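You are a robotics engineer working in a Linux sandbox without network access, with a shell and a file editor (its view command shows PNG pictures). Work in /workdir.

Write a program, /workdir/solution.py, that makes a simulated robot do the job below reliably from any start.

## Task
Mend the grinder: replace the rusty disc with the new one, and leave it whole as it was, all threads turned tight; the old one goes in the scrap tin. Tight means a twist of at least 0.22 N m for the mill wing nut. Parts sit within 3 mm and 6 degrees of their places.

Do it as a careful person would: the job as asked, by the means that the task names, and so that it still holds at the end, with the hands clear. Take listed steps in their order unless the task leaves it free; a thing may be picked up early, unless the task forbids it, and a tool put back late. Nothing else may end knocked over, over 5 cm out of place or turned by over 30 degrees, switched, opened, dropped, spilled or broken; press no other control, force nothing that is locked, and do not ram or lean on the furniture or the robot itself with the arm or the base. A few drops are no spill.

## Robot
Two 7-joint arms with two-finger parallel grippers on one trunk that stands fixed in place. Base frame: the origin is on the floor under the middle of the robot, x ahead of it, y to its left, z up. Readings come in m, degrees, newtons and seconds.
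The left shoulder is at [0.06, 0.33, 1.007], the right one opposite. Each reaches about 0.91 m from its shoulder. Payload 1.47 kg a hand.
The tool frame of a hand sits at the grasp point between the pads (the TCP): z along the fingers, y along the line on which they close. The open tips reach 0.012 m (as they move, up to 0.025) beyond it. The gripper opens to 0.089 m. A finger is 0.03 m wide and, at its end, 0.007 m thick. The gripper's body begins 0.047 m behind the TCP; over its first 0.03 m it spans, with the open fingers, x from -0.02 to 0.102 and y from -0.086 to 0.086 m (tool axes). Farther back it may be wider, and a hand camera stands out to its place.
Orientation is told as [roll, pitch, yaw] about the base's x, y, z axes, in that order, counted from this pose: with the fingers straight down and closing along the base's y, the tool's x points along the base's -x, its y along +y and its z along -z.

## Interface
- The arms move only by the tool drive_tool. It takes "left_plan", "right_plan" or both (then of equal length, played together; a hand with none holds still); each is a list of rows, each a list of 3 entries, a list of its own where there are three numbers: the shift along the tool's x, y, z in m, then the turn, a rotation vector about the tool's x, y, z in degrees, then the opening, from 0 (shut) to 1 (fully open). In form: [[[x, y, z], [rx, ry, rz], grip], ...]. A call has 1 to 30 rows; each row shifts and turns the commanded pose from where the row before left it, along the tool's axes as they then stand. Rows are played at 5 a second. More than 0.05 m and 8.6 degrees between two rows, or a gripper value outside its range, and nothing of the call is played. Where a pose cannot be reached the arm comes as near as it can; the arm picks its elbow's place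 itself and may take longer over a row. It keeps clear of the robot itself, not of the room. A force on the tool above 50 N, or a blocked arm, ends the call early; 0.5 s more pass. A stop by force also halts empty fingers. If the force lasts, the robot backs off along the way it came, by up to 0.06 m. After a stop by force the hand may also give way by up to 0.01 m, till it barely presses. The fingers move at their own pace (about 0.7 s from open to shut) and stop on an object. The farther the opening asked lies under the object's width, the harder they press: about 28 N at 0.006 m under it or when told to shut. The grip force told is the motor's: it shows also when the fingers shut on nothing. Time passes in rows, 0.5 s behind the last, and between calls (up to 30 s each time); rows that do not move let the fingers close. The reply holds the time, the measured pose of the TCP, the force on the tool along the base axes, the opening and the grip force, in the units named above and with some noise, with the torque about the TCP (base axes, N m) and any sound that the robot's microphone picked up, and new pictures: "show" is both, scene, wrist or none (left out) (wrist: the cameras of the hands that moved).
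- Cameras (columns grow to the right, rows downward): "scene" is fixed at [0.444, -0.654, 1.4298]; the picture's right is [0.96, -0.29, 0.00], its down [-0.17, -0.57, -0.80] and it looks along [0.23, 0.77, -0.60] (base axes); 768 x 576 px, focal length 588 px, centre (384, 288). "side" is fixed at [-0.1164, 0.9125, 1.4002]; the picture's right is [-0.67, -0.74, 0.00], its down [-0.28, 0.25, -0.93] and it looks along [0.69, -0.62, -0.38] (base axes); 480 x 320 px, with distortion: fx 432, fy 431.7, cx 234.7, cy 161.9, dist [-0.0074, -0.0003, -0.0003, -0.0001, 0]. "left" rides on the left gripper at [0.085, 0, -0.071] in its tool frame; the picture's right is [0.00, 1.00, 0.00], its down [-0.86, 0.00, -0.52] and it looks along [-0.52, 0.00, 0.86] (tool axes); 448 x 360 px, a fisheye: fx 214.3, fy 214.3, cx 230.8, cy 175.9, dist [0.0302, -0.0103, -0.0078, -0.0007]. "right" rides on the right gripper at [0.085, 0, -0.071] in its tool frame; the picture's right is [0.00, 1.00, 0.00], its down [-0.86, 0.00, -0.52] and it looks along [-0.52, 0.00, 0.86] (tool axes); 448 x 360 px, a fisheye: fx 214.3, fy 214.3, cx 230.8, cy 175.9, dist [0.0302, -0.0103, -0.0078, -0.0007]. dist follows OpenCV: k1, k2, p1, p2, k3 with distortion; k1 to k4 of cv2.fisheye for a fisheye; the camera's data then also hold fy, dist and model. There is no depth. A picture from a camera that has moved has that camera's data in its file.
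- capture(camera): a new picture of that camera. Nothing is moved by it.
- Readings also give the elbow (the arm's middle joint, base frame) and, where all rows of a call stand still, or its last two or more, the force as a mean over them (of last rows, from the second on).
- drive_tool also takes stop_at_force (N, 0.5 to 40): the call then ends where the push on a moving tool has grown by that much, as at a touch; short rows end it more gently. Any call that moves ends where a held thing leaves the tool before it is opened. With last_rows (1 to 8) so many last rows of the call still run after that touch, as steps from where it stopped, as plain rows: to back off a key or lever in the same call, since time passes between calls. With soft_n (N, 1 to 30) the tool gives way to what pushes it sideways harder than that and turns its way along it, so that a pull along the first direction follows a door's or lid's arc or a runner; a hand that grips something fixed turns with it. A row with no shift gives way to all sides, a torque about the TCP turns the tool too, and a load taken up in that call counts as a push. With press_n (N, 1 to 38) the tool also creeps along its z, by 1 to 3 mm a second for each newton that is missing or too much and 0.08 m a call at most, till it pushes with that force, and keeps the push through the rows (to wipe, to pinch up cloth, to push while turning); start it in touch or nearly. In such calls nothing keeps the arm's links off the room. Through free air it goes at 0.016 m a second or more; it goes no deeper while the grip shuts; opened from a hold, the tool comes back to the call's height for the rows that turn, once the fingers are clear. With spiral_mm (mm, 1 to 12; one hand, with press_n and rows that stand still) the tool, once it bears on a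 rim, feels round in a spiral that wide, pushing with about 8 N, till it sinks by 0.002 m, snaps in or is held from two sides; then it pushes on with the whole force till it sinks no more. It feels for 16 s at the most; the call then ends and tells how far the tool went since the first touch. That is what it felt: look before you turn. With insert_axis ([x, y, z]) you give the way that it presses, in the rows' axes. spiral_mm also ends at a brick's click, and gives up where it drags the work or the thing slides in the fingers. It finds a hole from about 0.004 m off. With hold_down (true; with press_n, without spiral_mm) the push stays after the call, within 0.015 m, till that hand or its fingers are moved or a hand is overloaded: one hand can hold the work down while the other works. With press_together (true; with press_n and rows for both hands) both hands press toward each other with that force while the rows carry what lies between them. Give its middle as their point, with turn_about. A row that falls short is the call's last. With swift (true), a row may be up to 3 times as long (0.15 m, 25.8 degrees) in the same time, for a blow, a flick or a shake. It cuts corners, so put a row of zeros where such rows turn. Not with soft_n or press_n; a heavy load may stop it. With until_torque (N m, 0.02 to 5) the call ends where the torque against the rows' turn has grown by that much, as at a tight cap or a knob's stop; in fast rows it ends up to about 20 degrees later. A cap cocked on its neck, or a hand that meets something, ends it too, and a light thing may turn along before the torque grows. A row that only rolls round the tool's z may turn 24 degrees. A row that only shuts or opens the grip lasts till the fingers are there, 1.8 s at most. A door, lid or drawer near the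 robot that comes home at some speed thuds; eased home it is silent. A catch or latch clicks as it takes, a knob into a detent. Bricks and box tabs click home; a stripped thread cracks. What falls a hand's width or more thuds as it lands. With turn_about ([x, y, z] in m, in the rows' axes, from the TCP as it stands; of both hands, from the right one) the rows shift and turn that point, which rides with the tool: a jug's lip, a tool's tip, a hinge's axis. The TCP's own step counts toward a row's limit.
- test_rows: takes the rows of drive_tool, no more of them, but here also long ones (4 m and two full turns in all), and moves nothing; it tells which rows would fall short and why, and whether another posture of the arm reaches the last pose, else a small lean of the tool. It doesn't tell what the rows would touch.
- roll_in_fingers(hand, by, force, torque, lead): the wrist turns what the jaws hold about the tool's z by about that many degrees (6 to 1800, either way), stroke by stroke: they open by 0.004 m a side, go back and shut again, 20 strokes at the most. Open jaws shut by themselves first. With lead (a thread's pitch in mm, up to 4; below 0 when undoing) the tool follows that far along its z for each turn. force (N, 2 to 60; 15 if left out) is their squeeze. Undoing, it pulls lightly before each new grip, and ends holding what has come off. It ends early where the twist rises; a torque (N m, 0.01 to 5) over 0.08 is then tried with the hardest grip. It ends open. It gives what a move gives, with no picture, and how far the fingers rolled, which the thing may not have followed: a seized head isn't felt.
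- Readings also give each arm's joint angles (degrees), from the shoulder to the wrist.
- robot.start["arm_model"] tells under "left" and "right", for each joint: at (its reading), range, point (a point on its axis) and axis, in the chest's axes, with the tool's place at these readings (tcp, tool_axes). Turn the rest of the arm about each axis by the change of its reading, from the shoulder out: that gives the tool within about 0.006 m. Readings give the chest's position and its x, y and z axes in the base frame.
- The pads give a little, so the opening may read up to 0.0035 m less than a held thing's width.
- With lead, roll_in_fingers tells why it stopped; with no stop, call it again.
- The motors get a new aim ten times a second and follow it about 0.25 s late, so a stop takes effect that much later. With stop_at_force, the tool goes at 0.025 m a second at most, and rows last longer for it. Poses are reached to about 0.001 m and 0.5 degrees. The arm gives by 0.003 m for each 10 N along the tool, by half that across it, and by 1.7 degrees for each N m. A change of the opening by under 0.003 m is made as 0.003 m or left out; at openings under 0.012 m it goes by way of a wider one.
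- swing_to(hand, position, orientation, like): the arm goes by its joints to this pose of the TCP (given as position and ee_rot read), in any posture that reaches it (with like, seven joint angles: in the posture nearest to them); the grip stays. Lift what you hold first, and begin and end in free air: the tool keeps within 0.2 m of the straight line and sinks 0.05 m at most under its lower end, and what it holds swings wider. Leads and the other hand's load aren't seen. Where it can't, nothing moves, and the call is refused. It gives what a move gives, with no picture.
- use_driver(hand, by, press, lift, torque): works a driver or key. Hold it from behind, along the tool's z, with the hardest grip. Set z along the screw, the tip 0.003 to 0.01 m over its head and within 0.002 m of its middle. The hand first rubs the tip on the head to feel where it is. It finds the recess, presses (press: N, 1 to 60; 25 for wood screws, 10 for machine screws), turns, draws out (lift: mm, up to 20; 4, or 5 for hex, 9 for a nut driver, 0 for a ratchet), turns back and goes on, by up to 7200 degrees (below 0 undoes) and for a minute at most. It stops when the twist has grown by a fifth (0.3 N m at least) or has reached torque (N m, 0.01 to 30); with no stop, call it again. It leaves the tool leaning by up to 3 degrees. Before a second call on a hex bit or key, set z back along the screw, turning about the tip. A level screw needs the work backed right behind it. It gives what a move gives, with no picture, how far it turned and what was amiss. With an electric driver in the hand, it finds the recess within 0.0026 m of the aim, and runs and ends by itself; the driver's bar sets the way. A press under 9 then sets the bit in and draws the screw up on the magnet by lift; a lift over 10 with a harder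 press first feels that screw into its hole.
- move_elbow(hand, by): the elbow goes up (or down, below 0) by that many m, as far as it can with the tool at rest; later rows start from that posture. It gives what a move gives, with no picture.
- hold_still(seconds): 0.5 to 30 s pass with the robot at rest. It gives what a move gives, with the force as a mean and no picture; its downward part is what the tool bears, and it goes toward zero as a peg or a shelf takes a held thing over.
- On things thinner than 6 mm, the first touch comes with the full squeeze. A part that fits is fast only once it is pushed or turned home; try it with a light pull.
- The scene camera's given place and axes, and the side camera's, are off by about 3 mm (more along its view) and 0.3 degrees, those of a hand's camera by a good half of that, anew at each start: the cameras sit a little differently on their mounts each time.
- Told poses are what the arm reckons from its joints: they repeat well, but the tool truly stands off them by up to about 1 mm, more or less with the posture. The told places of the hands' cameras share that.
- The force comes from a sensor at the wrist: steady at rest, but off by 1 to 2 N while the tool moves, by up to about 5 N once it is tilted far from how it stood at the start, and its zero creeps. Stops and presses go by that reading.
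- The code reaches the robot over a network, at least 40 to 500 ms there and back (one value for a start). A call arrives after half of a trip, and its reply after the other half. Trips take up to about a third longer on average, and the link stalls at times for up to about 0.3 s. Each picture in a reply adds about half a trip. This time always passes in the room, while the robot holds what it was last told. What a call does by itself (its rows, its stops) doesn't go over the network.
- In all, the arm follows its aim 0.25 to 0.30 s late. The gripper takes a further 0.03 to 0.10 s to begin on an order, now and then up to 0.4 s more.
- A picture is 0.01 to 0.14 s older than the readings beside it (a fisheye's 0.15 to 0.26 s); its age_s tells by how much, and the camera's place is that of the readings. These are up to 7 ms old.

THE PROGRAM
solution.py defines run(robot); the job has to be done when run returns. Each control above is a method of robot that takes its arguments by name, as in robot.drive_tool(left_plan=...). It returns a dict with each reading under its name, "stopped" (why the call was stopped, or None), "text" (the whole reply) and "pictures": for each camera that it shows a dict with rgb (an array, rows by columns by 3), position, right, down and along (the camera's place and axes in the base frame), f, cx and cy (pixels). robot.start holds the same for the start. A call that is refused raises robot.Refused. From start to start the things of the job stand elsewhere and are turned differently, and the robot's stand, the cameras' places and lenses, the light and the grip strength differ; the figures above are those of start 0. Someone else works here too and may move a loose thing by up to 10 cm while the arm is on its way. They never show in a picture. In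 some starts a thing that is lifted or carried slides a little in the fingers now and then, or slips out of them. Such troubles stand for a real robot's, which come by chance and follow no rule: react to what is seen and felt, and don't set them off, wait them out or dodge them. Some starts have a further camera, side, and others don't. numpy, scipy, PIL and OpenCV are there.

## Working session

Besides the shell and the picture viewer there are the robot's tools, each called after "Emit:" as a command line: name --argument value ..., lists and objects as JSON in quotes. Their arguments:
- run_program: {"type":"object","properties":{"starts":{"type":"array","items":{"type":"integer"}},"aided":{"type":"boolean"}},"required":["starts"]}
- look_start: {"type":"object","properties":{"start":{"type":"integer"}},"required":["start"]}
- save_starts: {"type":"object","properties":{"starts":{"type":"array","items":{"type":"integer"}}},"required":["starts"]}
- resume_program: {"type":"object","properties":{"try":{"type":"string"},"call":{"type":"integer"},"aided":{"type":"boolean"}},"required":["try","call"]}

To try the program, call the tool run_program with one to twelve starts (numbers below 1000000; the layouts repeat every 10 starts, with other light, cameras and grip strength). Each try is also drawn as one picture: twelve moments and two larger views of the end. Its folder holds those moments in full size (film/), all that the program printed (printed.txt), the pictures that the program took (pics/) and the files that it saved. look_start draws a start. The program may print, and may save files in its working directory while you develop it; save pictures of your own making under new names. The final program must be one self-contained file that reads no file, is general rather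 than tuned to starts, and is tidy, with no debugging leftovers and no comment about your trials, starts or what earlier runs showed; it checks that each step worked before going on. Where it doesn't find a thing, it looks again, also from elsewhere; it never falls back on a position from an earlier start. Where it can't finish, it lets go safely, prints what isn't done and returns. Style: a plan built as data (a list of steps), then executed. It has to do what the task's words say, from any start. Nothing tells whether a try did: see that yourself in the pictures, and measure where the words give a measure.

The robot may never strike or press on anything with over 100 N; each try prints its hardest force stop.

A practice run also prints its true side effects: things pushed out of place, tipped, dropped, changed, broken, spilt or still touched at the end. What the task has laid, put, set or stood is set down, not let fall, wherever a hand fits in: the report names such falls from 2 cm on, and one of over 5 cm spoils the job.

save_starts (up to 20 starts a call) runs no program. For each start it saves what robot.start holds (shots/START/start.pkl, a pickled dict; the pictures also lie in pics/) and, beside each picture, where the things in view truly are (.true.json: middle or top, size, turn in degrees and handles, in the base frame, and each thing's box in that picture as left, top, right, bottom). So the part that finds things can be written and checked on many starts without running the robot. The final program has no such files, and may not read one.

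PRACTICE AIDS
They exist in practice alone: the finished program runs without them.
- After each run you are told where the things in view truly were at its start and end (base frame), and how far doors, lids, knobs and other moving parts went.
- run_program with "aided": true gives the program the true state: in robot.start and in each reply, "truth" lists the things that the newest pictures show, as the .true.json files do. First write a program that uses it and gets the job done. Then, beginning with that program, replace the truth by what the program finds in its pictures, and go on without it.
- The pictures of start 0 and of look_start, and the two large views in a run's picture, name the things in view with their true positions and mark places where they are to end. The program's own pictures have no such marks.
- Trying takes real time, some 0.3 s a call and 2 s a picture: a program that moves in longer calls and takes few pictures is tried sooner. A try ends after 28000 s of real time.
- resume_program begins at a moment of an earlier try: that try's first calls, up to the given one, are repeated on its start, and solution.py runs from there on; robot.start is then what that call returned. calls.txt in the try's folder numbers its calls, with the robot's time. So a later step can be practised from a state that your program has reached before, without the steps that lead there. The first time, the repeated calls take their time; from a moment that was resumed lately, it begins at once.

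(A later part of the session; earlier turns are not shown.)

```bash
cd /workdir/dev && sed -n 1,330p src/e.py
```

```text
# ---------------------------------------------------------------- the job

@dataclass(eq=False)
class Part:
    name: str
    shape: Shape
    material: str
    seat: Pose       # its place in the grinder
    entry: float     # how far above its seat it first meets the shaft or the studs
    symmetry: float  # the turn after which it looks the same
    grip_yaw: float  # the tool's yaw, counted from the part's
    grip_z: float    # the TCP's height over the part's base
    width: float     # between the pads
    mounted: bool = True
    rise: float = 0.0  # how high it stands over its seat, when mounted
    pose: Pose = None  # where it was last seen, when not
    lost: bool = False

    def __post_init__(self):
        self.opening = self.width + SPARE_OPENING
        self.hand = hand_shape(self.opening, with_camera=True)


def make_parts():
    def seat(z, x=0):
        return Pose((x * MM, 0, z * MM))

    parts = [
        Part("first wing nut", NUT, "steel", seat(126, -STUD_X), 0.016, 180, 0, 0.027, 0.0168),
        Part("second wing nut", NUT, "steel", seat(126, STUD_X), 0.016, 180, 0, 0.027, 0.0168),
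        Part("yoke", YOKE, "red", seat(118), 0.024, 180, 0, 0.026, 0.024),
        Part("thrust cup", CUP, "brass", seat(100), 0.006, 30, 0, 0.027, 0.026),
        Part("rusty disc", DISC, "rust", seat(79), 0.027, 60, 30, 0.037, 0.028),
        Part("new disc", DISC, "steel", seat(79), 0.027, 60, 30, 0.037, 0.028, mounted=False),
    ]
    return {part.name: part for part in parts}


LOOKOUTS = [stance((0.56, y, 1.03), 170, (25, 0)) for y in (0.16, 0.38, -0.02)]
GOOD_FIT = 0.55      # share of edge points met, from which a thing counts as seen
SAFE_HEIGHT = 0.195  # of the TCP over the board: a held part clears the grinder
LOW_HEIGHT = 0.085   # the same, for everything else on the board
HOVER = 0.032        # over a grasp, for a close look
SPARE_OPENING = 0.018
PAST_WINGS = 0.05    # the opening at which the jaws turn round a wing nut
MAX_LEAN = 15
PITCH = 1.25 * MM
THREAD = 8 * MM      # how far a nut runs from its first thread to its seat
SNUG, TIGHT = 0.14, 0.34  # N m; the latter has a margin over the 0.22 asked for
BOARD_THICKNESS = 0.01
TIN_SIZE, TIN_FLOOR, TIN_RIM = np.array([0.15, 0.13]), 0.004, 0.022
TIN = Shape().solid(*box(-75, 75, -65, 65, 0, 22))


class Job:
    def __init__(self, robot):
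        self.arms = self.left, self.right = Arm(robot, "left"), Arm(robot, "right")
        self.parts = make_parts()
        self.grinder = self.home = self.board = self.tin = None

    # ------------------------------------------------------------ what is where

    @property
    def level(self):
        return self.grinder.p[2]

    def place_of(self, part):
        return (self.grinder * part.seat).moved(part.rise * UP) if part.mounted else part.pose

    def assembly(self):
        return [(BODY, Pose())] + [(p.shape, p.seat.moved(p.rise * UP)) for p in self.parts.values() if p.mounted]

    def solids(self, but=None, view=None):
        """Everything known as [(shape, pose)], apart from one thing; a held part only for a view of it."""
        loads = [arm.load for arm in self.arms]
        solids = [] if but is BODY else [(BODY, self.grinder)]
        solids += [(p.shape, self.place_of(p)) for p in self.parts.values()
                   if p is not but and p not in loads and not p.lost and self.place_of(p)]
        if view:
            solids += [(arm.load.shape, arm.tool * arm.held) for arm in self.arms if arm.load and arm.load is not but]
        return solids

    def obstacles(self, but):
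        """Points on everything but this part."""
        solids = self.solids(but) + [(TIN, self.tin)] * (self.tin is not None)
        return np.vstack([pose.put(shape.points) for shape, pose in solids])

    def on_board(self, p):
        """How far inside the board's edge a point is."""
        return cv2.pointPolygonTest(self.board, (float(p[0]), float(p[1])), True)

    def in_tin(self, p, margin=0.0):
        return self.tin is not None and np.all(np.abs(self.tin.inverse().put(p)[:2]) < TIN_SIZE / 2 - margin)

    def floors(self, p):
        """The levels at which a thing may lie here."""
        if self.in_tin(p):
            return [self.level + TIN_FLOOR]
        return [self.level] + [self.level - BOARD_THICKNESS] * (self.on_board(p) < 0.01)

    def other(self, arm):
        return self.right if arm is self.left else self.left

    # ------------------------------------------------------------ seeing

    def spot_grinder(self, view):
        """Find the whole grinder by its red yoke; how large it looks tells how far it is."""
        eye = view.camera.p
        for patch, length, _ in view.patches("red", eye[2] - 0.25, bridge=25)[:3]:
            tops = [eye + (patch.p - eye) * shown / length for shown in np.arange(0.11, 0.172, 0.004)]
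            poses = [Pose(top - 0.124 * UP, yaw=patch.yaw + angle) for top in tops for angle in (-2, 2, 178, 182)]
            pose = view.match(BODY, poses, grid(0.016, 0.0025))
            pose, share = fit([view], self.assembly(), pose, ANY_HEIGHT, reaches=(5, 4, 3, 2, 2))
            if share > GOOD_FIT:
                self.grinder = pose
                return True
        return False

    def sight_grinder(self, view, radius=0.006):
        others = self.solids(BODY, view)
        pose = view.match(BODY, turned(self.grinder, np.arange(-radius, radius * 1.01, 0.006) * 500),
                          grid(radius, max(0.0015, radius / 40)), others)
        pose, share = fit_one(view, BODY, pose, LEVEL, [(s, pose * at) for s, at in self.assembly()[1:]] + others)
        seen = share > GOOD_FIT and view.in_sight(pose.put(BODY.points), []).mean() > 0.3
        if seen:
            self.grinder = pose
        return seen

    def sight_mounted(self, view, part):
        """Look for a part on its shaft or studs; notes how high it stands, and how a nut's wings are turned."""
        others, seat = self.solids(part, view), self.grinder * part.seat
        poses = turned(seat, range(0, 180, 6)) if part.shape is NUT else [seat]
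        pose = view.match(part.shape, poses, np.outer(np.arange(-MM, part.entry + 2 * MM, MM), UP), others)
        pose, share = fit_one(view, part.shape, pose, (0.3, 0.3, 3, 0, 0, 0 if part.shape is CUP else 5), others)
        if share < (GOOD_FIT if part.mounted else 0.7):
            return False
        if part.shape is NUT:
            part.seat = Pose(part.seat.p, yaw=pose.yaw - self.grinder.yaw)
        rise = pose.p[2] - seat.p[2]
        part.mounted, part.lost, part.rise = True, False, rise if rise > 1.5 * MM else 0.0
        return True

    def sight_loose(self, view, part):
        """Look for a part that stands loose, first where it was, then wherever its tint shows."""
        others = self.solids(part, view)
        size = np.ptp(part.shape.points, axis=0)
        thin, bridge = {DISC: (6, 3), YOKE: (3, 25), CUP: (3, 3), NUT: (2, 5)}[part.shape]
        patches = view.patches(part.material, self.level + size[2] / 2, others, thin, bridge)
        seeds = [seed for seed, length, _ in patches if 0.35 < length / size[0] < 1.6 and self.on_board(seed.p) > -0.15]
        if part.pose:
            seeds = [part.pose] + sorted(seeds[:8], key=lambda seed: norm(seed.p - part.pose.p))
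        angles = {CUP: [0], YOKE: range(-6, 7, 3)}.get(part.shape, np.arange(0, part.symmetry, 6))
        for seed in seeds[:7]:
            fits = []
            for z in self.floors(seed.p):
                pose = view.match(part.shape, turned(Pose((*seed.p[:2], z), yaw=seed.yaw), angles),
                                  grid(0.015, 0.0015), others)
                fits.append(fit_one(view, part.shape, pose, LEVEL, others))
            pose, share = max(fits, key=lambda found: found[1])
            if share > GOOD_FIT and view.in_sight(pose.put(part.shape.points), others).mean() > 0.6:
                part.pose, part.mounted, part.lost = pose, False, False
                return True
        return False

    def sight_part(self, view, part):
        """Look for a part where it is thought to be; a lost one may be on the grinder or off it."""
        if (part.lost or not part.mounted) and self.sight_loose(view, part):
            return True
        return (part.lost or part.mounted) and self.sight_grinder(view) and self.sight_mounted(view, part)

    def sight_tin(self, view):
        for patch, length, width in view.patches("blue", self.level + TIN_RIM, bridge=15)[:2]:
            if np.allclose((length, width), TIN_SIZE, atol=0.022):
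                self.tin = Pose((*patch.p[:2], self.level), yaw=patch.yaw)
                return True
        return False

    def sight_held(self, arm, view):
        """Measure how the part lies in the jaws."""
        part, pose = arm.load, view.tool * arm.held
        if part.shape is NUT:
            pose = view.match(NUT, turned(pose, range(-24, 25, 6)), np.outer(np.arange(-2, 3) * MM, view.tool.R[:, 0]))
        play = (3, 0.2, 0.3, 0.3, 0 if part.shape is CUP else 1, {CUP: 0, NUT: 8}.get(part.shape, 0.3))
        pose, share = fit_one(view, part.shape, pose, play, axes=view.tool.R)
        if share > GOOD_FIT:
            arm.held = view.tool.inverse() * pose
        return share > GOOD_FIT

    def search(self, arm, name, sight, last_place=None):
        """Look from one place after another till sight(view) finds the thing."""
        spots = [s * (1, arm.side, 1, arm.side, 1, 1) for s in LOOKOUTS]
        if last_place:
            over = np.r_[last_place.p[:2], self.level + SAFE_HEIGHT]
            spots = [arm.drawn_in(stance(over, arm.easy_yaw(over) + d)) for d in (0, 100, -100)] + spots
        for spot in spots:
            self.travel(arm, spot)
            if sight(arm.look()):
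                return
        raise Setback(f"the {name} is nowhere to be seen")

    def find_grinder(self):
        """Look for the grinder afresh. Where someone else has put it, that is its place from now on."""
        before = self.grinder
        self.search(self.left, "grinder", lambda view: self.sight_grinder(view, 0.11), before)
        if self.home is not None and norm(self.grinder.p - before.p) > 0.02:
            self.home = self.home + self.grinder.p - before.p

    def find_part(self, part):
        place = self.place_of(part)
        if part.mounted:
            self.find_grinder()
        part.pose, part.mounted, part.lost = place, False, True
        arm = self.left if place.p[1] > -0.05 else self.right
        self.search(arm, part.name, lambda view: self.sight_part(view, part), place)

    # ------------------------------------------------------------ moving about

    def rest(self, arm):
        home = stance((0.38, 0.38 * arm.side, 1.06), np.clip(arm.aim[3], *(150 * np.array([-1, 1]) + 180 * arm.side)))
        if norm(arm.aim[:3] - home[:3]) > 0.02:
            self.travel(arm, home)

    def travel(self, arm, goal):
        """Go up, across and down, no higher than what stands on the way calls for."""
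        if goal[0] > 0.45:
            self.rest(self.other(arm))
        start = arm.aim
        if self.grinder is None or (norm(goal[:2] - start[:2]) < 0.01 and norm(goal[3:] - start[3:]) < 10):
            return arm.go(goal)
        near = norm(along(start[:2], goal[:2], 0.01) - self.grinder.p[:2]).min() < 0.23
        z = self.level + (SAFE_HEIGHT if near else LOW_HEIGHT)
        arm.go(*(arm.drawn_in(raised(s, z - s[2])) if s[2] < z else s for s in (start, goal)), goal)

    def clearance(self, hand, s, points):
        """The room round the hand on its way down to this stance, and from whatever stands past the board's ends."""
        tool, ends = pose_of(s), self.board[:, 0, 1]
        across = tool.put(hand.points)[:, 1]
        beyond = max(across.max() - ends.max(), ends.min() - across.min())
        lowered = np.vstack([points - drop * UP for drop in (0, 0.03, 0.06, 0.09)])
        return min(hand.gap(tool.inverse().put(lowered)), 0.07 - beyond)

    def grasp_for(self, arm, part):
        """The best stance to take a part in, with room, little lean and an easy wrist; and the room it has."""
        pose, points = self.place_of(part), self.obstacles(part)
        p, easy = pose.p + part.grip_z * UP, arm.easy_yaw(pose.p)
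        yaws = easy + wrap(pose.yaw + part.grip_yaw + np.arange(0, 360, part.symmetry) - easy)
        options = []
        for yaw in yaws[np.abs(yaws - easy) < 150]:
            forward = turn([0, 0, yaw])[:2, 0]
            s = arm.leaned(stance(p, yaw), forward * np.sign(forward @ arm.outward(p)))
            room = 0.02 if part.mounted else min(self.clearance(part.hand, s, points), 0.02)
            options.append((norm(s[4:]) - room / MM + 100 * (room < 2 * MM) + abs(yaw - easy) / 60, s, room))
        return min(options, key=lambda option: option[0])[1:]

    def free_spot(self, arm, part, wish):
        """A pose on bare board for the held part, as near to the wish as there is room, and the tool's yaw there."""
        seats = [(self.grinder * p.seat).put(p.shape.points) for p in self.parts.values()]
        points = np.vstack([self.obstacles(part), *seats])
        nearest = cKDTree(points[:, :2])
        places = [p for p in self.grinder.p + grid(0.6, 0.01)
                  if self.on_board(p) > 0.025 and arm.spare_reach(stance(p + LOW_HEIGHT * UP, 0)) > 0]
        for gap, edge in ((0.015 if part.shape is DISC else 0.036, 0.008), (0.012, -0.01)):
            for p in sorted(places, key=lambda p: norm(p[:2] - wish[:2])):
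                for yaw in arm.easy_yaw(p) + np.array([0, 30, -30, 60, -60, 90, -90]):
                    pose = Pose(p, yaw=yaw - part.grip_yaw)
                    outline = pose.put(part.shape.points)[:, :2]
                    if (nearest.query(outline)[0].min() > gap and min(map(self.on_board, outline)) > edge
                            and self.clearance(part.hand, stance(p + part.grip_z * UP, yaw), points) > 0.015):
                        return pose, yaw
        raise Setback(f"there is no free place for the {part.name}")

    def carrying_to(self, arm, pose, near_yaw):
        """The stance that brings the held part to this pose, or to one that looks the same."""
        options = [stance_of(alike * arm.held.inverse(), near_yaw)
                   for alike in turned(pose, np.arange(0, 360, arm.load.symmetry))]
        return min(options, key=lambda s: abs(s[3] - near_yaw))

    # ------------------------------------------------------------ taking and leaving parts

    def reach_for(self, arm, part):
        """Look at the part from close by, then put the open jaws round it."""
        arm.opening = part.opening
        planned, room = self.grasp_for(arm, part)
        for _ in range(5):
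            if room < 2 * MM:
                raise Setback(f"there is no room for the hand round the {part.name}")
            self.travel(arm, arm.drawn_in(raised(planned, HOVER)))
            seen = self.sight_part(arm.look(), part)
            if not seen:
                self.find_part(part)
            grasp, room = self.grasp_for(arm, part)
            if seen and room >= 2 * MM and norm(grasp[:2] - planned[:2]) < 0.008 and norm(grasp[3:] - planned[3:]) < 25:
                break
            planned = grasp
        else:
            raise Setback(f"the {part.name} doesn't keep its place")
        arm.go(raised(grasp, 0.025))
        if arm.feel(grasp, 4) and arm.now[2] > grasp[2] + 2.5 * MM:
            raise Setback(f"the fingers met something beside the {part.name}")
        return grasp

    def take_hold(self, arm, part):
        if arm.opening:
            arm.jaws(0)
        if abs(arm.width - part.width) > 0.003:
            raise Setback(f"the fingers missed the {part.name}")
        part.pose = self.place_of(part)
        held = arm.tool.inverse() * Pose(part.pose.p, yaw=arm.now[3] - part.grip_yaw)
        arm.load, arm.held = part, Pose(held.p * (1, 0, 1), held.R)

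    def lift(self, arm, height):
        part, mounted = arm.load, arm.load.mounted
        part.mounted = False
        if arm.feel(raised(arm.aim, height), 10):
            part.mounted = mounted
            self.let_go(arm)
            raise Setback(f"the {part.name} doesn't come free")

    def pick(self, arm, part):
        if arm.load is not part:
            self.reach_for(arm, part)
            self.take_hold(arm, part)
            self.lift(arm, 0.005 + (part.entry - part.rise if part.mounted else 0))

    def let_go(self, arm):
        """Open the jaws and draw the hand back over the part."""
        if arm.load:
            arm.load.pose, arm.load = arm.tool * arm.held, None
        if not arm.opening:
            arm.jaws(arm.width + SPARE_OPENING)
```

```bash
cd /workdir/dev && sed -n '331,$p' src/e.py
```

```text
        arm.go(arm.drawn_in(raised(arm.aim, HOVER)))

    def set_down(self, arm, wish):
        part = arm.load
        pose, yaw = self.free_spot(arm, part, wish)
        self.travel(arm, raised(self.carrying_to(arm, pose, yaw), 0.025))
        self.sight_held(arm, arm.look())
        goal = self.carrying_to(arm, pose, arm.aim[3])
        arm.go(raised(goal, 0.012))
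        if not arm.feel(raised(goal, -0.008), 2.5) or arm.now[2] > goal[2] + 0.007:
            raise Setback(f"the {part.name} didn't meet the board")
        self.let_go(arm)
        if not self.sight_loose(arm.look(), part):
            self.find_part(part)

    def bring_to(self, arm, part):
        """If the part lies too far for this arm, have the other one put it nearer."""
        other = self.other(arm)
        if arm.load is not part and (other.load is part or norm(self.grasp_for(arm, part)[0][4:]) > MAX_LEAN):
            self.pick(other, part)
            self.set_down(other, arm.shoulder)

    def insert(self, part, depth):
        """Put a part on its shaft or studs, till it rests this high over its seat."""
        arm = self.left
        self.bring_to(arm, part)
        self.pick(arm, part)

        def over_seat(height):
            near_yaw = 180 if part.symmetry == 180 else self.grinder.yaw % 360 - 90
            return self.carrying_to(arm, (self.grinder * Pose(part.seat.p)).moved(height * UP), near_yaw)

        def rise():
            return (arm.tool * arm.held).p[2] - self.level - part.seat.p[2]

        for _ in range(3):
            self.travel(arm, arm.drawn_in(over_seat(part.entry + 0.012)))
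            part.pose = arm.tool * arm.held
            view = arm.look()
            if not self.sight_held(arm, view):
                self.set_down(arm, self.parking)
                raise Setback(f"the {part.name} lay askew in the fingers")
            if not self.sight_grinder(view):
                self.find_grinder()
                continue
            arm.go(over_seat(part.entry + 0.004))
            arm.feel(over_seat(depth - 0.004), 3.5)
            if rise() > depth + 2.5 * MM:
                arm.play([arm.aim] * 3, press_n=6, spiral_mm=3)
            if rise() < depth + 2.5 * MM:
                part.mounted, part.rise = True, depth
                return self.let_go(arm)
            arm.feel(raised(arm.aim, part.entry + 0.005 - rise()), 10)
        raise Setback(f"the {part.name} doesn't go on")

    def confirm_seated(self, part):
        if not self.sight_part(self.left.look(), part):
            self.find_part(part)
        if not part.mounted or part.rise > 2 * MM:
            raise Setback(f"the {part.name} doesn't sit in its place")

    def slide_grinder(self, shift):
        """Take the whole grinder by its yoke and slide it over the board."""
        arm, yoke = self.left, self.parts["yoke"]
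        grasp = self.reach_for(arm, yoke)
        arm.jaws(0)
        arm.feel(arm.drawn_in(grasp + np.r_[shift + 0.002 * unit(shift), 0, 0, 0, 0]), 25)
        self.grinder = self.grinder.moved(np.r_[arm.now[:2] - grasp[:2], 0])
        self.let_go(arm)
        if not self.sight_grinder(arm.look()):
            self.find_grinder()

    def stroke(self, axis, yaw, angle, **options):
        """Turn a wing nut from this yaw on, following its thread. axis is the TCP's place, and is kept true."""
        arm = self.left
        start = stance(axis, yaw)
        if abs(arm.aim[3] - yaw) > 5:
            arm.jaws(PAST_WINGS)
            arm.go(start)
        if arm.opening:
            arm.jaws(0)
        if abs(arm.width - 0.0168) > 0.004:
            raise Setback("the fingers lost the wing nut")
        stopped = arm.play(arm.line(raised(start, PITCH * angle / 360, angle), angle=22.5), **options)
        axis += np.r_[0.1 * MM * np.clip(arm.force[:2], -5, 5), PITCH * (arm.now[3] - yaw) / 360]
        return stopped

    def tighten(self, axis):
        """Turn a snug nut on by small steps, feeling the twist at rest after each. Tells whether it came tight."""
        arm = self.left
        yaw = arm.aim[3] + 180 * (arm.aim[3] - arm.yaw_range[0] < 85)
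        for _ in range(16):
            self.stroke(axis, yaw, -5)
            yaw = arm.aim[3]
            if arm.twist > TIGHT and np.median([arm.twist, arm.twist_at_rest(), arm.twist_at_rest()]) > TIGHT:
                return True
        return False

    # ------------------------------------------------------------ the steps

    def survey(self):
        def sight(view):
            if self.spot_grinder(view):
                self.board = board_outline(view, self.grinder, self.solids())
            if self.board is not None:
                self.sight_loose(view, disc)
                self.sight_tin(view)
            return self.board is not None

        disc = self.parts["new disc"]
        self.search(self.left, "grinder", sight)
        if not disc.pose:
            self.search(self.left, disc.name, lambda view: self.sight_loose(view, disc))
        if not self.tin:
            self.search(self.right, "scrap tin", self.sight_tin)

    def measure(self):
        """Three views from all round tell how the camera sits on the hand; a touch on the knob tells the height."""
        arm, views = self.left, []
        over = self.grinder.p + (SAFE_HEIGHT + 0.005) * UP
        for yaw in arm.easy_yaw(over) + np.array([-100, 0, 100]):
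            self.travel(arm, arm.drawn_in(stance(over, yaw)))
            views.append(arm.look())
        if not all(self.sight_grinder(view, 0.012) for view in (views[0], views[2], views[1])):
            self.search(arm, "grinder", self.spot_grinder)
            raise Setback("the grinder isn't where it was seen")
        self.grinder, share = fit(views, self.assembly(), self.grinder, ANY_HEIGHT, reaches=(8, 6, 4, 3, 2, 2),
                                  mount_play=MOUNT_PLAY)
        if share < GOOD_FIT:
            raise Setback("the views of the grinder don't agree")
        touch = arm.leaned(stance(self.grinder.p + (KNOB_TOP * MM + tip_length(0)) * UP, arm.aim[3]))
        arm.opening = 0
        arm.go(raised(touch, 0.02), raised(touch, 0.012))
        if not arm.feel(raised(touch, -0.009), 2, step=0.0015):
            raise Setback("the fingers didn't meet the grinder's knob")
        error = arm.now[2] - touch[2]
        arm.mount[2] -= error / MM
        self.grinder = self.grinder.moved(error * UP)
        self.home = self.grinder.p
        arm.go(raised(touch, 0.015))

    def draw_near(self):
        """Slide the grinder toward the arm as far as it takes to work on both nuts from straight above."""
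        for _ in range(3):
            studs = self.grinder.put([(x * MM, 0, SAFE_HEIGHT + 0.005) for x in (-STUD_X, STUD_X)])
            spare, far = min((self.left.spare_reach(stance(p, 0)), tuple(p)) for p in studs)
            if spare > 0:
                return
            self.slide_grinder((spare - 0.005) * self.left.outward(np.array(far)))
        raise Setback("the grinder stays out of reach")

    @property
    def parking(self):
        return self.grinder.p + (-0.05, 0.15, 0)

    def unscrew(self, name):
        arm, nut = self.left, self.parts[name]
        if nut.mounted:
            grasp = self.reach_for(arm, nut)
            axis, yaw = grasp[:3].copy(), grasp[3]
            for _ in range(24):
                low, high = arm.yaw_range
                yaw -= 180 * (yaw - 180 > low)
                self.stroke(axis, yaw, min(180, high - yaw))
                yaw, nut.rise = arm.now[3], axis[2] - self.level - nut.seat.p[2] - nut.grip_z
                if nut.rise > 0.8 * THREAD and not arm.feel(raised(arm.aim, 0.004), 2, step=0.001):
                    break
            else:
                raise Setback(f"the {name} doesn't come off its thread")
            self.take_hold(arm, nut)
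            arm.held = Pose((0, 0, nut.grip_z), arm.held.R)
            self.lift(arm, 0.009)
        self.take_off(name)

    def take_off(self, name):
        self.pick(self.left, self.parts[name])
        self.set_down(self.left, self.parking)

    def take_off_old_disc(self):
        arm, disc = self.left, self.parts["rusty disc"]
        if disc.mounted:
            self.pick(arm, disc)
        if self.arm_for_tin() is arm:
            self.scrap()
        else:
            self.pick(arm, disc)
            self.set_down(arm, self.right.shoulder)

    def put_on(self, name):
        part = self.parts[name]
        if not part.mounted or part.rise:
            self.insert(part, 0)
        self.confirm_seated(part)

    def screw_on(self, name):
        arm, nut = self.left, self.parts[name]
        if not nut.mounted or nut.rise > THREAD + 3 * MM:
            self.insert(nut, THREAD)
        grasp = self.reach_for(arm, nut)
        if not nut.mounted:
            raise Setback(f"the {name} fell off its stud")
        axis, yaw = grasp[:3].copy(), grasp[3]
        for _ in range(22):
            low, high = arm.yaw_range
            yaw += 180 * (yaw + 180 < high)
            axis[2] = max(axis[2], self.level + nut.seat.p[2] + nut.grip_z)
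            if self.stroke(axis, yaw, -min(180, yaw - low), until_torque=SNUG) and self.tighten(axis):
                break
            yaw = arm.now[3]
        else:
            raise Setback(f"the {name} doesn't come tight")
        self.let_go(arm)
        self.confirm_seated(nut)

    def put_back(self):
        for _ in range(3):
            shift = (self.home - self.grinder.p)[:2]
            if norm(shift) < 0.015:
                return
            self.slide_grinder(shift)
        raise Setback("the grinder doesn't go back to its place")

    def over_tin(self, arm):
        p = self.tin.p + (TIN_FLOOR + self.parts["rusty disc"].grip_z) * UP
        return arm.leaned(stance(p - np.r_[0.005 * arm.outward(p), 0], arm.easy_yaw(p)))

    def arm_for_tin(self):
        left, right = (norm(self.over_tin(arm)[4:]) for arm in self.arms)
        return self.left if left <= max(10, right) else self.right

    def scrap(self):
        disc = self.parts["rusty disc"]
        if not (self.left.load or self.right.load) and self.in_tin(disc.pose.p, 0.04):
            return
        arm = self.arm_for_tin()
        self.bring_to(arm, disc)
        self.pick(arm, disc)
        for _ in range(4):
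            planned = self.over_tin(arm)
            self.travel(arm, arm.drawn_in(raised(planned, 0.06)))
            view = arm.look()
            if not self.sight_tin(view):
                self.search(arm, "scrap tin", self.sight_tin, self.tin)
            elif norm(self.over_tin(arm)[:2] - planned[:2]) < 0.015:
                break
        else:
            raise Setback("the scrap tin doesn't keep its place")
        self.sight_held(arm, view)
        goal = self.over_tin(arm)
        goal[:2] += self.tin.p[:2] - 0.005 * arm.outward(goal) - (pose_of(goal) * arm.held).p[:2]
        goal[2] += self.level + TIN_FLOOR - (pose_of(goal) * arm.held).put(DISC.points)[:, 2].min()
        arm.go(arm.drawn_in(raised(goal, 0.03)))
        if not arm.feel(raised(goal, -0.008), 2.5) or arm.now[2] > goal[2] + 0.008:
            raise Setback("the rusty disc didn't meet the tin's floor")
        self.let_go(arm)
        view = arm.look()
        self.sight_tin(view)
        if not self.sight_loose(view, disc):
            self.find_part(disc)
        if not self.in_tin(disc.pose.p, 0.04):
            raise Setback("the rusty disc doesn't lie in the tin")

    def stand_clear(self):
        for arm in self.arms:
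            self.rest(arm)

    # ------------------------------------------------------------ after a setback

    def recover(self):
        """Empty jaws open and draw back, and a lost part is looked for; a part that is held stays held."""
        for arm in self.arms:
            if self.grinder and arm.aim[0] > 0.45 and not arm.load:
                self.let_go(arm)
        for part in self.parts.values():
            if part.lost:
                self.find_part(part)

    def give_up(self):
        """Set down what is held and take the hands clear, as far as that goes."""
        for arm in self.arms:
            with suppress(Setback, arm.robot.Refused):
                if arm.load:
                    self.set_down(arm, arm.aim)
                elif arm.aim[0] > 0.45:
                    self.let_go(arm)
            with suppress(Setback, arm.robot.Refused):
                self.rest(arm)


PLAN = [
    ("find the grinder, the new disc and the scrap tin", Job.survey),
    ("measure the grinder", Job.measure),
    ("bring the grinder within reach", Job.draw_near),
    ("take off the first wing nut", Job.unscrew, "first wing nut"),
    ("take off the second wing nut", Job.unscrew, "second wing nut"),
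    ("take off the yoke", Job.take_off, "yoke"),
    ("take off the thrust cup", Job.take_off, "thrust cup"),
    ("take off the rusty disc", Job.take_off_old_disc),
    ("put on the new disc", Job.put_on, "new disc"),
    ("put on the thrust cup", Job.put_on, "thrust cup"),
    ("put on the yoke", Job.put_on, "yoke"),
    ("screw the first wing nut tight", Job.screw_on, "first wing nut"),
    ("screw the second wing nut tight", Job.screw_on, "second wing nut"),
    ("put the rusty disc in the scrap tin", Job.scrap),
    ("slide the grinder back to its place", Job.put_back),
    ("take the hands clear", Job.stand_clear),
]
ATTEMPTS = 4


def run(robot):
    job = Job(robot)
    for index, (words, step, *arguments) in enumerate(PLAN):
        for attempt in range(ATTEMPTS):
            try:
                if attempt:
                    job.recover()
                step(job, *arguments)
                break
            except (Setback, robot.Refused) as setback:
                print(f"{words}: {setback}")
        else:
            job.give_up()
            print("Not done: " + "; ".join(entry[0] for entry in PLAN[index:]))
            return
    print("The grinder is mended and the rusty disc lies in the scrap tin.")
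```

```bash
cd /workdir/dev && cat hooks.py build.sh lg.sh dv2.py t1.py t3.py t4.py; ls /workdir /workdir/*/ | head -80
```

```text
# ---- dev hooks
import pickle as _pk, sys as _sys, time as _tm, traceback as _tb
np.set_printoptions(suppress=True, linewidth=250, precision=2)
_LOG = open('log.txt', 'w'); _V = []; _S = dict(n=0, t=0, job=None, truth=None)
def _log(*a): print(*a, file=_LOG, flush=True)
def _f(v, k=1, d=1): return '[' + ' '.join(f'{x*k:.{d}f}' for x in np.ravel(v)) + ']'
def _P(p): return 'None' if p is None else f'{_f(p.p,1000)} y{p.yaw:.1f} t{p.tilt:.1f}'
def _who(k=2):
    f = _sys._getframe(k); o = []
    while f and len(o) < 3:
        if not f.f_code.co_name.startswith(('_', '<')): o.append(f.f_code.co_name)
        f = f.f_back
    return '<'.join(o)
class _Robot:
    def __init__(s, r): s.r = r; s.start = r.start; s.Refused = r.Refused
    def __getattr__(s, n):
        def _call(**k):
            _S['n'] += 1; r = getattr(s.r, n)(**k)
            if r.get('truth'): _S['truth'] = r['truth']
            if 't' in r: _S['t'] = r['t']
            if n == 'drive_tool':
                a = _S['job'].left if 'left_plan' in k else _S['job'].right; h = a.hand; aim = a.aim.copy(); a.read(r); e = a.now - aim
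                snd = [l[:100] for l in r['text'].split('\n') if any(w in l for w in ('sound', 'heard', 'spiral', 'short'))]
                _log(f"{_S['n']} {r['t']:.0f}s {h[0]} {_who()} n{len(k[h+'_plan'])} {_f(a.now[:3],1000)} y{a.now[3]:.0f} e{_f(e[:3],1000)}{_f(e[3:])} F{_f(a.force)} T{a.twist:.2f} w{a.width*1000:.1f}", (r['stopped'] or '')[:150], *snd)
            return r
        return _call
_look = Arm.look
def _look2(s):
    v = _look(s); j = _S['job']; v.k = len(_V)
    _V.append(dict(picture={k: x for k, x in v.picture.items()}, told=(v.told.p, v.told.R), tool=(v.tool.p, v.tool.R), width=s.width, mount=s.mount.copy(), who=_who(), n=_S['n'], hand=s.hand, truth=_S['truth'], fits=[],
                   state=_pk.loads(_pk.dumps(_state(j)))))
    _log(f"{_S['n']} LOOK {v.k} {_who()}")
    return v
Arm.look = _look2
_fit = fit
def fit(views, shapes, pose, *a, **k):
    p, sh = _fit(views, shapes, pose, *a, **k)
    name = {BODY: 'B', DISC: 'D', CUP: 'C', YOKE: 'Y', NUT: 'N'}.get(shapes[0][0], '?'); tt = ''
    key = dict(B='fixed grinding', D='disc', C='cup', Y='yoke', N='nut').get(name, '##'); h = dict(B=.0745, D=.0105, C=.008, Y=.017, N=.011).get(name, 0)
    c = [t for t in (_S['truth'] or []) if key in t['name'] and 'centre' in t]
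    if c:
        q = p.put([0, 0, h]); t = min(c, key=lambda t: norm(q - t['centre'])); tt = f"ERR {_f(q - t['centre'],1000)} y{wrap(p.yaw - t['yaw'], dict(B=360, D=60, C=1e-3).get(name, 180)):.1f} t{t.get('tilt')}"
    _log(f"    fit {_who()} {name} {_P(p)} share {sh:.2f} moved {_f(p.p - pose.p,1000)}", tt)
    for v in views:
        if hasattr(v, 'k'): _V[v.k]['fits'].append((name, len(shapes), p.p, p.R, sh, _who()))
    return p, sh
def _wrapstep(k, words, f):
    def _step(job, *a):
        _log(f"=== {words} (t={_S['t']:.0f}, call {_S['n']})"); ok = False
        try: f(job, *a); ok = True
        except Exception as e:
            _log('!!!', type(e).__name__, e); raise
        finally:
            _pk.dump(_V, open('views.pkl', 'wb'))
            _pk.dump(dict(_state(job), step=k + ok, ok=ok), open(f"state_{_S['n']}.pkl", 'wb'))
    return _step
def _enc(v): return ('Pose', v.p, v.R) if isinstance(v, Pose) else ('Part', v.name) if isinstance(v, Part) else v
def _dec(j, v): return (Pose(v[1], v[2]) if v[0] == 'Pose' else j.parts[v[1]]) if isinstance(v, tuple) and v and isinstance(v[0], str) else v
def _state(j):
    return dict(job={k: _enc(getattr(j, k)) for k in ('grinder', 'home', 'tin', 'board')},
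                parts={n: {k: _enc(getattr(p, k)) for k in ('mounted', 'pose', 'seat', 'rise', 'lost')} for n, p in j.parts.items()},
                arms={a.hand: {k: _enc(getattr(a, k)) for k in ('mount', 'aim', 'opening', 'load', 'held', 'tool_in_camera')} for a in j.arms})
def _restore(j, s):
    for o, d in [(j, s['job'])] + [(j.parts[n], d) for n, d in s['parts'].items()] + [(getattr(j, n), d) for n, d in s['arms'].items()]:
        for k, v in d.items(): setattr(o, k, _dec(j, v))
PLAN = [(w, _wrapstep(k, w, f), *a) for k, (w, f, *a) in enumerate(PLAN)]
_RESUME = None
_init = Job.__init__
def _init2(s, robot):
    if _RESUME:
        robot.start = dict(robot.start); z = np.eye(3)
        robot.start['pictures'] = {h: dict(position=z[0], right=z[0], down=z[1], along=z[2]) for h in ('left', 'right')}
    _init(s, robot); _S['job'] = s
    if _RESUME:
        _restore(s, _RESUME)
        if not _RESUME['ok']:
            try: s.recover()
            except Setback as e: _log('!!! recover', e)
Job.__init__ = _init2
_recover = Job.recover
def _recover2(s):
    _log('--- recover')
    try: _recover(s)
    except Exception as e:
        _log('!!! recover', type(e).__name__, e); raise
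    finally: _pk.dump(_V, open('views.pkl', 'wb'))
Job.recover = _recover2
_run = run
def run(robot):
    t0 = _tm.time()
    try: _run(_Robot(robot))
    except Exception: _log(_tb.format_exc()); raise
    finally: _pk.dump(_V, open('views.pkl', 'wb')); _log('mount', _S['job'].left.mount, 'real', round(_tm.time() - t0), 'sim', _S['t'])
#!/bin/bash
# build.sh [extra files...]  (no argument "final": with the dev hooks)
cd /workdir/dev; cat src/a.py src/b.py src/c.py src/d.py src/e.py > sol.py
if [ "$1" = final ]; then cp sol.py ../solution.py; else cat sol.py hooks.py "$@" > ../solution.py; fi
python -m py_compile ../solution.py && wc -l sol.py
#!/bin/bash
# lg.sh RUN pattern before after
grep -B$3 -A$4 -m${5:-1} -e "$2" /workdir/runs/$1/log.txt | sed 's/play<//; s/fit fit_one</fit /; s/stopped in row \([0-9]*\) ([a-z]* hand):/STOP\1/; s/the force on the tool changed by as much.*/F/; s/the torque grew.*/T/; s/the commanded pose.*//' | cut -c1-${6:-185}
from sol import *
import pickle,sys
from cam import tile,gam
np.set_printoptions(suppress=True,linewidth=200,precision=2)
SH=dict(B=BODY,D=DISC,C=CUP,Y=YOKE,N=NUT)
_c={}
def recs(run):
    if run not in _c: _c[run]=pickle.load(open(f'/workdir/runs/{run}/views.pkl','rb'))
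    return _c[run]
def view_of(d): return View(d['picture'],Pose(*d['told']),Pose(*d['tool']),d['width'],d['mount'].copy())
def _dec(j, v): return (Pose(v[1], v[2]) if v[0] == 'Pose' else j.parts[v[1]]) if isinstance(v, tuple) and v and isinstance(v[0], str) else v
class R: Refused=Exception
_start=pickle.load(open('/workdir/shots/0/start.pkl','rb'))
def job_of(s,view=None,hand='left'):
    r=R();r.start=_start;j=Job(r)
    for o, d in [(j, s['job'])] + [(j.parts[n], d) for n, d in s['parts'].items()] + [(getattr(j, n), d) for n, d in s['arms'].items()]:
        for k, v in d.items(): setattr(o, k, _dec(j, v))
    for a in j.arms: a.tool=pose_of(a.aim);a.now=a.aim.copy()
    if view: getattr(j,hand).tool=view.tool
    return j
def scene(run,k):
    d=recs(run)[k];v=view_of(d);return d,v,job_of(d['state'],v,d['hand'])
def overlay(v,solids,sc=3,size=None,centre=None,others=(),dots=True):
    im=cv2.resize(gam(v.picture['rgb'],.75),None,fx=sc,fy=sc,interpolation=cv2.INTER_CUBIC)
    for k,(s,at) in enumerate(solids if dots else []):
        i,n=v.edges(s,at,[*solids[:k],*solids[k+1:],*others])
        if not len(i): continue
        px=v.project(at.put(s.edges[i,:3]));g,st=v.nearest_edge(px,n,2);ok=(norm(g-px)<1)&(st>5)
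        for q,o in zip(px,ok): cv2.circle(im,(int((q[0]+.5)*sc*4-2),int((q[1]+.5)*sc*4-2)),4,(0,255,0) if o else (255,0,255),-1,cv2.LINE_AA,2)
    if size:
        c=v.project(solids[0][1].put(solids[0][0].points)).mean(0) if centre is None else np.array(centre)
        im=cv2.getRectSubPix(im,(int(size[0]),int(size[1])),tuple(map(float,c*sc)))
    return im
def show(items,nc=3,sc=5,size=(400,400),fi=0,dots=True):
    ims=[]
    for run,k in items:
        d=recs(run)[k];v=view_of(d);f=d['fits'][fi]
        im=overlay(v,[(SH[f[0]],Pose(f[2],f[3]))],sc,size,dots=dots);cv2.putText(im,f'{run[-2:]}:{k} {f[4]:.2f}',(5,20),0,.6,(255,255,0),2);ims.append(im)
    tile(ims,nc)
import time;t0=time.time()
from sol import *
import pickle
print('import',time.time()-t0)
np.set_printoptions(suppress=True,precision=3,linewidth=200)
from cam import tile
class R: Refused=Exception
ims=[]
for s in range(20,30):
    r=R();r.start=pickle.load(open(f'../shots/{s-20}/start.pkl','rb'));j=Job(r)
    p=pickle.load(open(f'../runs/009_start{s}/shots.pkl','rb'))[0];told=camera_of(p)
    v=View(p,told,told*j.left.tool_in_camera,.089,j.left.mount);t0=time.time()
    T={t['name']:t for t in p['truth']};y=T['red mill yoke']
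    ok=j.spot_grinder(v);t1=time.time();j.board=board_outline(v,j.grinder,j.solids());d=j.parts['new disc']
    a=j.sight_loose(v,d);b=j.sight_tin(v);t=T['scrap tin'];t2=time.time()
    print(s,ok,a,b,(j.grinder.p-[*y['centre'][:2],.73])*1000,round(wrap(j.grinder.yaw-y['yaw']),1),(d.pose.p-T['new disc']['centre'])[:2]*1000,round(wrap(d.pose.yaw-T['new disc']['yaw'],60),1),(j.tin.p-t.get('top',t.get('centre')))[:2]*1000 if b else '',round(t1-t0,1),round(t2-t1,1))
    j.tin=j.tin or Pose([*t.get('top',t.get('centre'))[:2],.73],yaw=t['yaw']+90)
    j.grinder=Pose([*y['centre'][:2],.73],yaw=y['yaw']);L=j.left
    studs=j.grinder.put([(x*MM,0,.2) for x in(-66,66)]);sp,far=min((L.spare_reach(stance(q,0)),tuple(q)) for q in studs)
    if sp<0: j.grinder=j.grinder.moved(np.r_[(sp-.005)*L.outward(np.array(far)),0])
    o=[];t0=time.time()
    for n in list(j.parts)[:5]:
        q=j.parts[n];q.mounted=False;L.load=q
        q.pose,yaw=j.free_spot(L,q,j.right.shoulder if 'rusty' in n else j.grinder.p+(-.05,.15,0));L.load=None
    print('   drag',round(sp*1000),'new',j.grasp_for(L,d),'tin',[round(norm(j.over_tin(a)[4:])) for a in(L,j.right)],'stage',j.grasp_for(j.right,j.parts['rusty disc']),round(time.time()-t0,1))
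    im=np.zeros((220,440,3),np.uint8);px=lambda P:np.stack([(0.75-P[...,1])/.0025,(1.0-P[...,0])/.0025],-1).astype(np.int32)
    cv2.polylines(im,[px(j.board[:,0])],True,(255,200,0))
    for u in px(j.obstacles(None)): cv2.circle(im,tuple(map(int,u)),1,(255,255,255),-1)
    ims.append(im)
tile(ims,3)
from dv2 import *
KEY=dict(D='disc',C='cup',Y='yoke',N='nut');H=dict(D=.0105,C=.008,Y=.017,N=.011)
def held(v,part,held0,zs=(0,),zp=.3):
    pose=v.tool*held0
    poses=turned(pose,range(-24,25,6)) if part.shape is NUT else [pose]
    sh=np.vstack([grid(.004,.0008)+(0,0,z*MM) for z in zs])
    pose=v.match(part.shape,poses,sh@v.tool.R.T)
    play=(3,1.5,zp,0.3,0 if part.shape is CUP else 1,{CUP:0,NUT:8}.get(part.shape,.3))
    return fit_one(v,part.shape,pose,play,axes=v.tool.R)
for s in range(40,50):
    r=f'012_start{s}';o=[]
    for k,d in enumerate(recs(r)):
        for f in d['fits']:
            if 'sight_held' in f[5]:
                d,v,j=scene(r,k);a=getattr(j,d['hand']);p0,s0=held(v,a.load,a.held);p,sh=held(v,a.load,a.held,(0,2,4,6),3);h=v.tool.R.T@(p.p-p0.p)*1e3
                q=p0.put([0,0,H[f[0]]]);t=min([t for t in d['truth'] if KEY[f[0]] in t['name']],key=lambda t:norm(q-t['centre']))
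                o.append(f"{f[0]}{'' if d['hand']=='left' else 'r'} {s0:.2f}>{sh:.2f} z{h[2]:.1f}/{(q[2]-t['centre'][2]-(j.level-.73))*1e3:.1f}|")
    print(s,' '.join(o))
from dv2 import *
def rounded(a,b,r,z):
    c=circle(r,z,n=16);return c+np.sign(c)*[a-r,b-r,0]
def tin(a=75,b=65,r=11,t=0,z=22): return Shape(2.5).solid(rounded(a-t,b-t,r,z-3),rounded(a,b,r,z),'t')
items=[]
for s in range(40,50):
    r=f'012_start{s}'
    ks=[k for k,d in enumerate(recs(r)) if d['who'].startswith('scrap')][:2]
    items+=[(r,k) for k in ks]
items+=[('012_start44',39)]
ims=[];sc=[scene(*i) for i in items]
for a,b,r in ((75,65,11),(76,66,11),(74,64,11),(75,65,15),(75,65,8)):
    T=tin(a,b,r);o=[]
    for d,v,j in sc:
        t=[t for t in d['truth'] if t['name']=='scrap tin'][0];c=t.get('top',t.get('centre'))
        oth=[(x.load.shape,v.tool*x.held) for x in j.arms if x.load]
        p,_,_=v.patches('blue',j.level+TIN_RIM,bridge=15)[0]
        p=v.match(T,turned(Pose((*p.p[:2],j.level),yaw=p.yaw),(-4,0,4,86,90,94)),grid(.04,.003),oth)
        p,sh=fit_one(v,T,p,ANY_HEIGHT,oth);o.append(f'{sh:.2f}'+(f'({(p.p[0]-c[0])*1e3:.0f},{(p.p[1]-c[1])*1e3:.0f},{(p.p[2]-.73)*1e3:.0f},{wrap(p.yaw-t["yaw"],180):.0f})' if r==11 and a==75 else ''))
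        if (a,r)==(75,11): ims.append(overlay(v,[(T,p)],1.5,(440,400),others=oth))
    print(a,b,r,*o)
tile(ims[:6],3)
/workdir:
__pycache__
dev
pics
runs
shots
solution.py
start0

/workdir/__pycache__/:
solution.cpython-313.pyc

/workdir/dev/:
build.sh
cam.py
dims.json
dv.py
dv2.py
e1.py
e2.py
e3.py
e4.py
e5.py
e6.py
e7.py
e8.py
hooks.py
last.sh
lg.sh
lib0.py
m.png
m2.png
mont.py
sheet.py
sheet0.png
sheet1.png
sol.py
src
src_v1
t1.py
t2.py
t3.py
t4.py
tune.py
v1.py
v2.py
v3.py
v4.py
v5.py
v6.py
vis.py
z.png

/workdir/pics/:

/workdir/runs/:
002_start0
003_start0
004_start0
005_start0
006_start0
007_start0
008_start0
009_start20
009_start21
009_start22
009_start23
009_start24
009_start25
009_start26
009_start27
009_start28
009_start29
010_start22
010_start23
011_start30
011_start33
011_start36
011_start39
012_start40
```

View /workdir/start0/pics/000_scene.png

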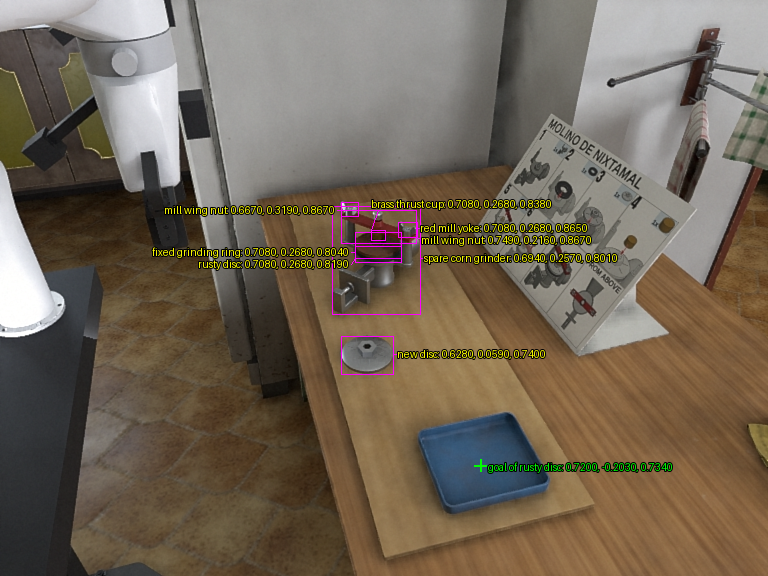

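```bash
cd /workdir/dev && python t1.py && ls ../runs/012_start40 ../runs/012_start40/film | head -60
```

```text
import 0.48706507682800293
20 True True False [ 1.302 -0.182  0.238] -0.5 [ 0.657 -1.624] -11.3  0.9 0.3
   drag -5 new (array([  0.629,   0.057,   0.767, 154.66 ,   0.   ,   0.   ]), 0.02) tin [31, 0] stage (array([   0.618,   -0.08 ,    0.767, -156.313,    0.   ,    0.   ]), 0.02) 1.2
21 True True True [ 1.318  1.4   -1.519] -0.0 [2.305 0.961] 4.6 [0.598 8.211] 0.9 0.3
   drag 8 new (array([  0.673,   0.035,   0.765, 100.586,   0.   ,   0.   ]), 0.02) tin [11, 0] stage (array([   0.618,    0.124,    0.767, -140.254,    0.769,    0.639]), 0.02) 0.9
22 True True False [-0.858 -2.012  0.874] 0.2 [-0.274 -3.841] -16.8  0.9 0.3
   drag -11 new (array([  0.747,   0.11 ,   0.768, 134.185,   1.394,  -1.434]), 0.02) tin [26, 5] stage (array([   0.649,    0.006,    0.767, -148.777,    0.   ,    0.   ]), 0.02) 0.7
23 True True True [ 2.457  2.07  -2.927] 0.0 [1.023 3.028] -5.9 [-1.234 15.296] 0.8 0.4
   drag -44 new (array([  0.579,  -0.023,   0.764, 190.15 ,   0.   ,   0.   ]), 0.02) tin [33, 0] stage (array([   0.681,   -0.01 ,    0.767, -178.697,    0.   ,    0.   ]), 0.02) 1.9
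24 True True False [0.812 2.622 4.284] 0.2 [0.895 1.822] -6.8  0.9 0.3
   drag 5 new (array([  0.62 ,  -0.05 ,   0.771, 144.19 ,   0.   ,   0.   ]), 0.02) tin [60, 0] stage (array([   0.628,    0.062,    0.767, -295.259,    0.   ,    0.   ]), 0.02) 1.1
25 True True True [ 0.62  -0.085  1.559] 0.1 [ 0.692 -0.873] -3.1 [0.674 6.996] 0.9 0.4
   drag -5 new (array([  0.585,   0.176,   0.769, 184.883,   0.   ,   0.   ]), 0.02) tin [1, 4] stage (array([   0.703,    0.022,    0.767, -145.586,    3.3  ,    2.261]), np.float64(0.014135836549460726)) 1.2
26 True True True [2.377 2.149 0.194] -0.4 [2.61  1.663] 1.1 [ 0.855 11.685] 0.9 0.3
   drag 9 new (array([  0.747,   0.038,   0.767, 128.102,   4.936,  -6.295]), 0.02) tin [27, 0] stage (array([   0.61 ,   -0.059,    0.767, -155.273,    0.   ,    0.   ]), 0.02) 1.0
27 True True False [ 0.422 -2.633  1.881] -0.5 [ 1.108 -2.296] 1.0  0.9 0.3
   drag -17 new (array([  0.613,  -0.013,   0.769, 178.029,   0.   ,   0.   ]), 0.02) tin [32, 3] stage (array([   0.632,    0.089,    0.767, -142.876,    0.   ,    0.   ]), 0.02) 0.8
28 True True True [ 0.975 -0.384  0.869] -0.3 [ 1.802 -1.351] -2.0 [-1.235  5.19 ] 0.8 0.3
   drag -13 new (array([  0.717,  -0.043,   0.768, 143.974,   8.087,  -5.882]), np.float64(0.012650075055452596)) tin [28, 0] stage (array([  0.628,   0.016,   0.767, -58.964,   0.   ,   0.   ]), np.float64(0.019687964363942878)) 1.2
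29 True True True [ 2.698  0.261 -1.113] -0.1 [1.663 0.449] 7.9 [0.881 6.052] 0.8 0.3
   drag -22 new (array([  0.578,   0.098,   0.766, 172.944,   0.   ,   0.   ]), 0.02) tin [4, 2] stage (array([   0.677,    0.139,    0.767, -137.199,   10.272,    9.512]), np.float64(0.010126940850999938)) 1.1
../runs/012_start40:
calls.txt
film
film.png
log.txt
pics
printed.txt
solution.py
state_12.pkl
state_151.pkl
state_164.pkl
state_171.pkl
state_188.pkl
state_201.pkl
state_21.pkl
state_215.pkl
state_222.pkl
state_239.pkl
state_252.pkl
state_3.pkl
state_331.pkl
state_410.pkl
state_430.pkl
state_431.pkl
state_86.pkl
views.pkl

../runs/012_start40/film:
00_0s.png
01_36s.png
02_60s.png
03_96s.png
04_142s.png
05_210s.png
06_263s.png
07_367s.png
08_515s.png
09_674s.png
10_749s.png
11_861s.png
```

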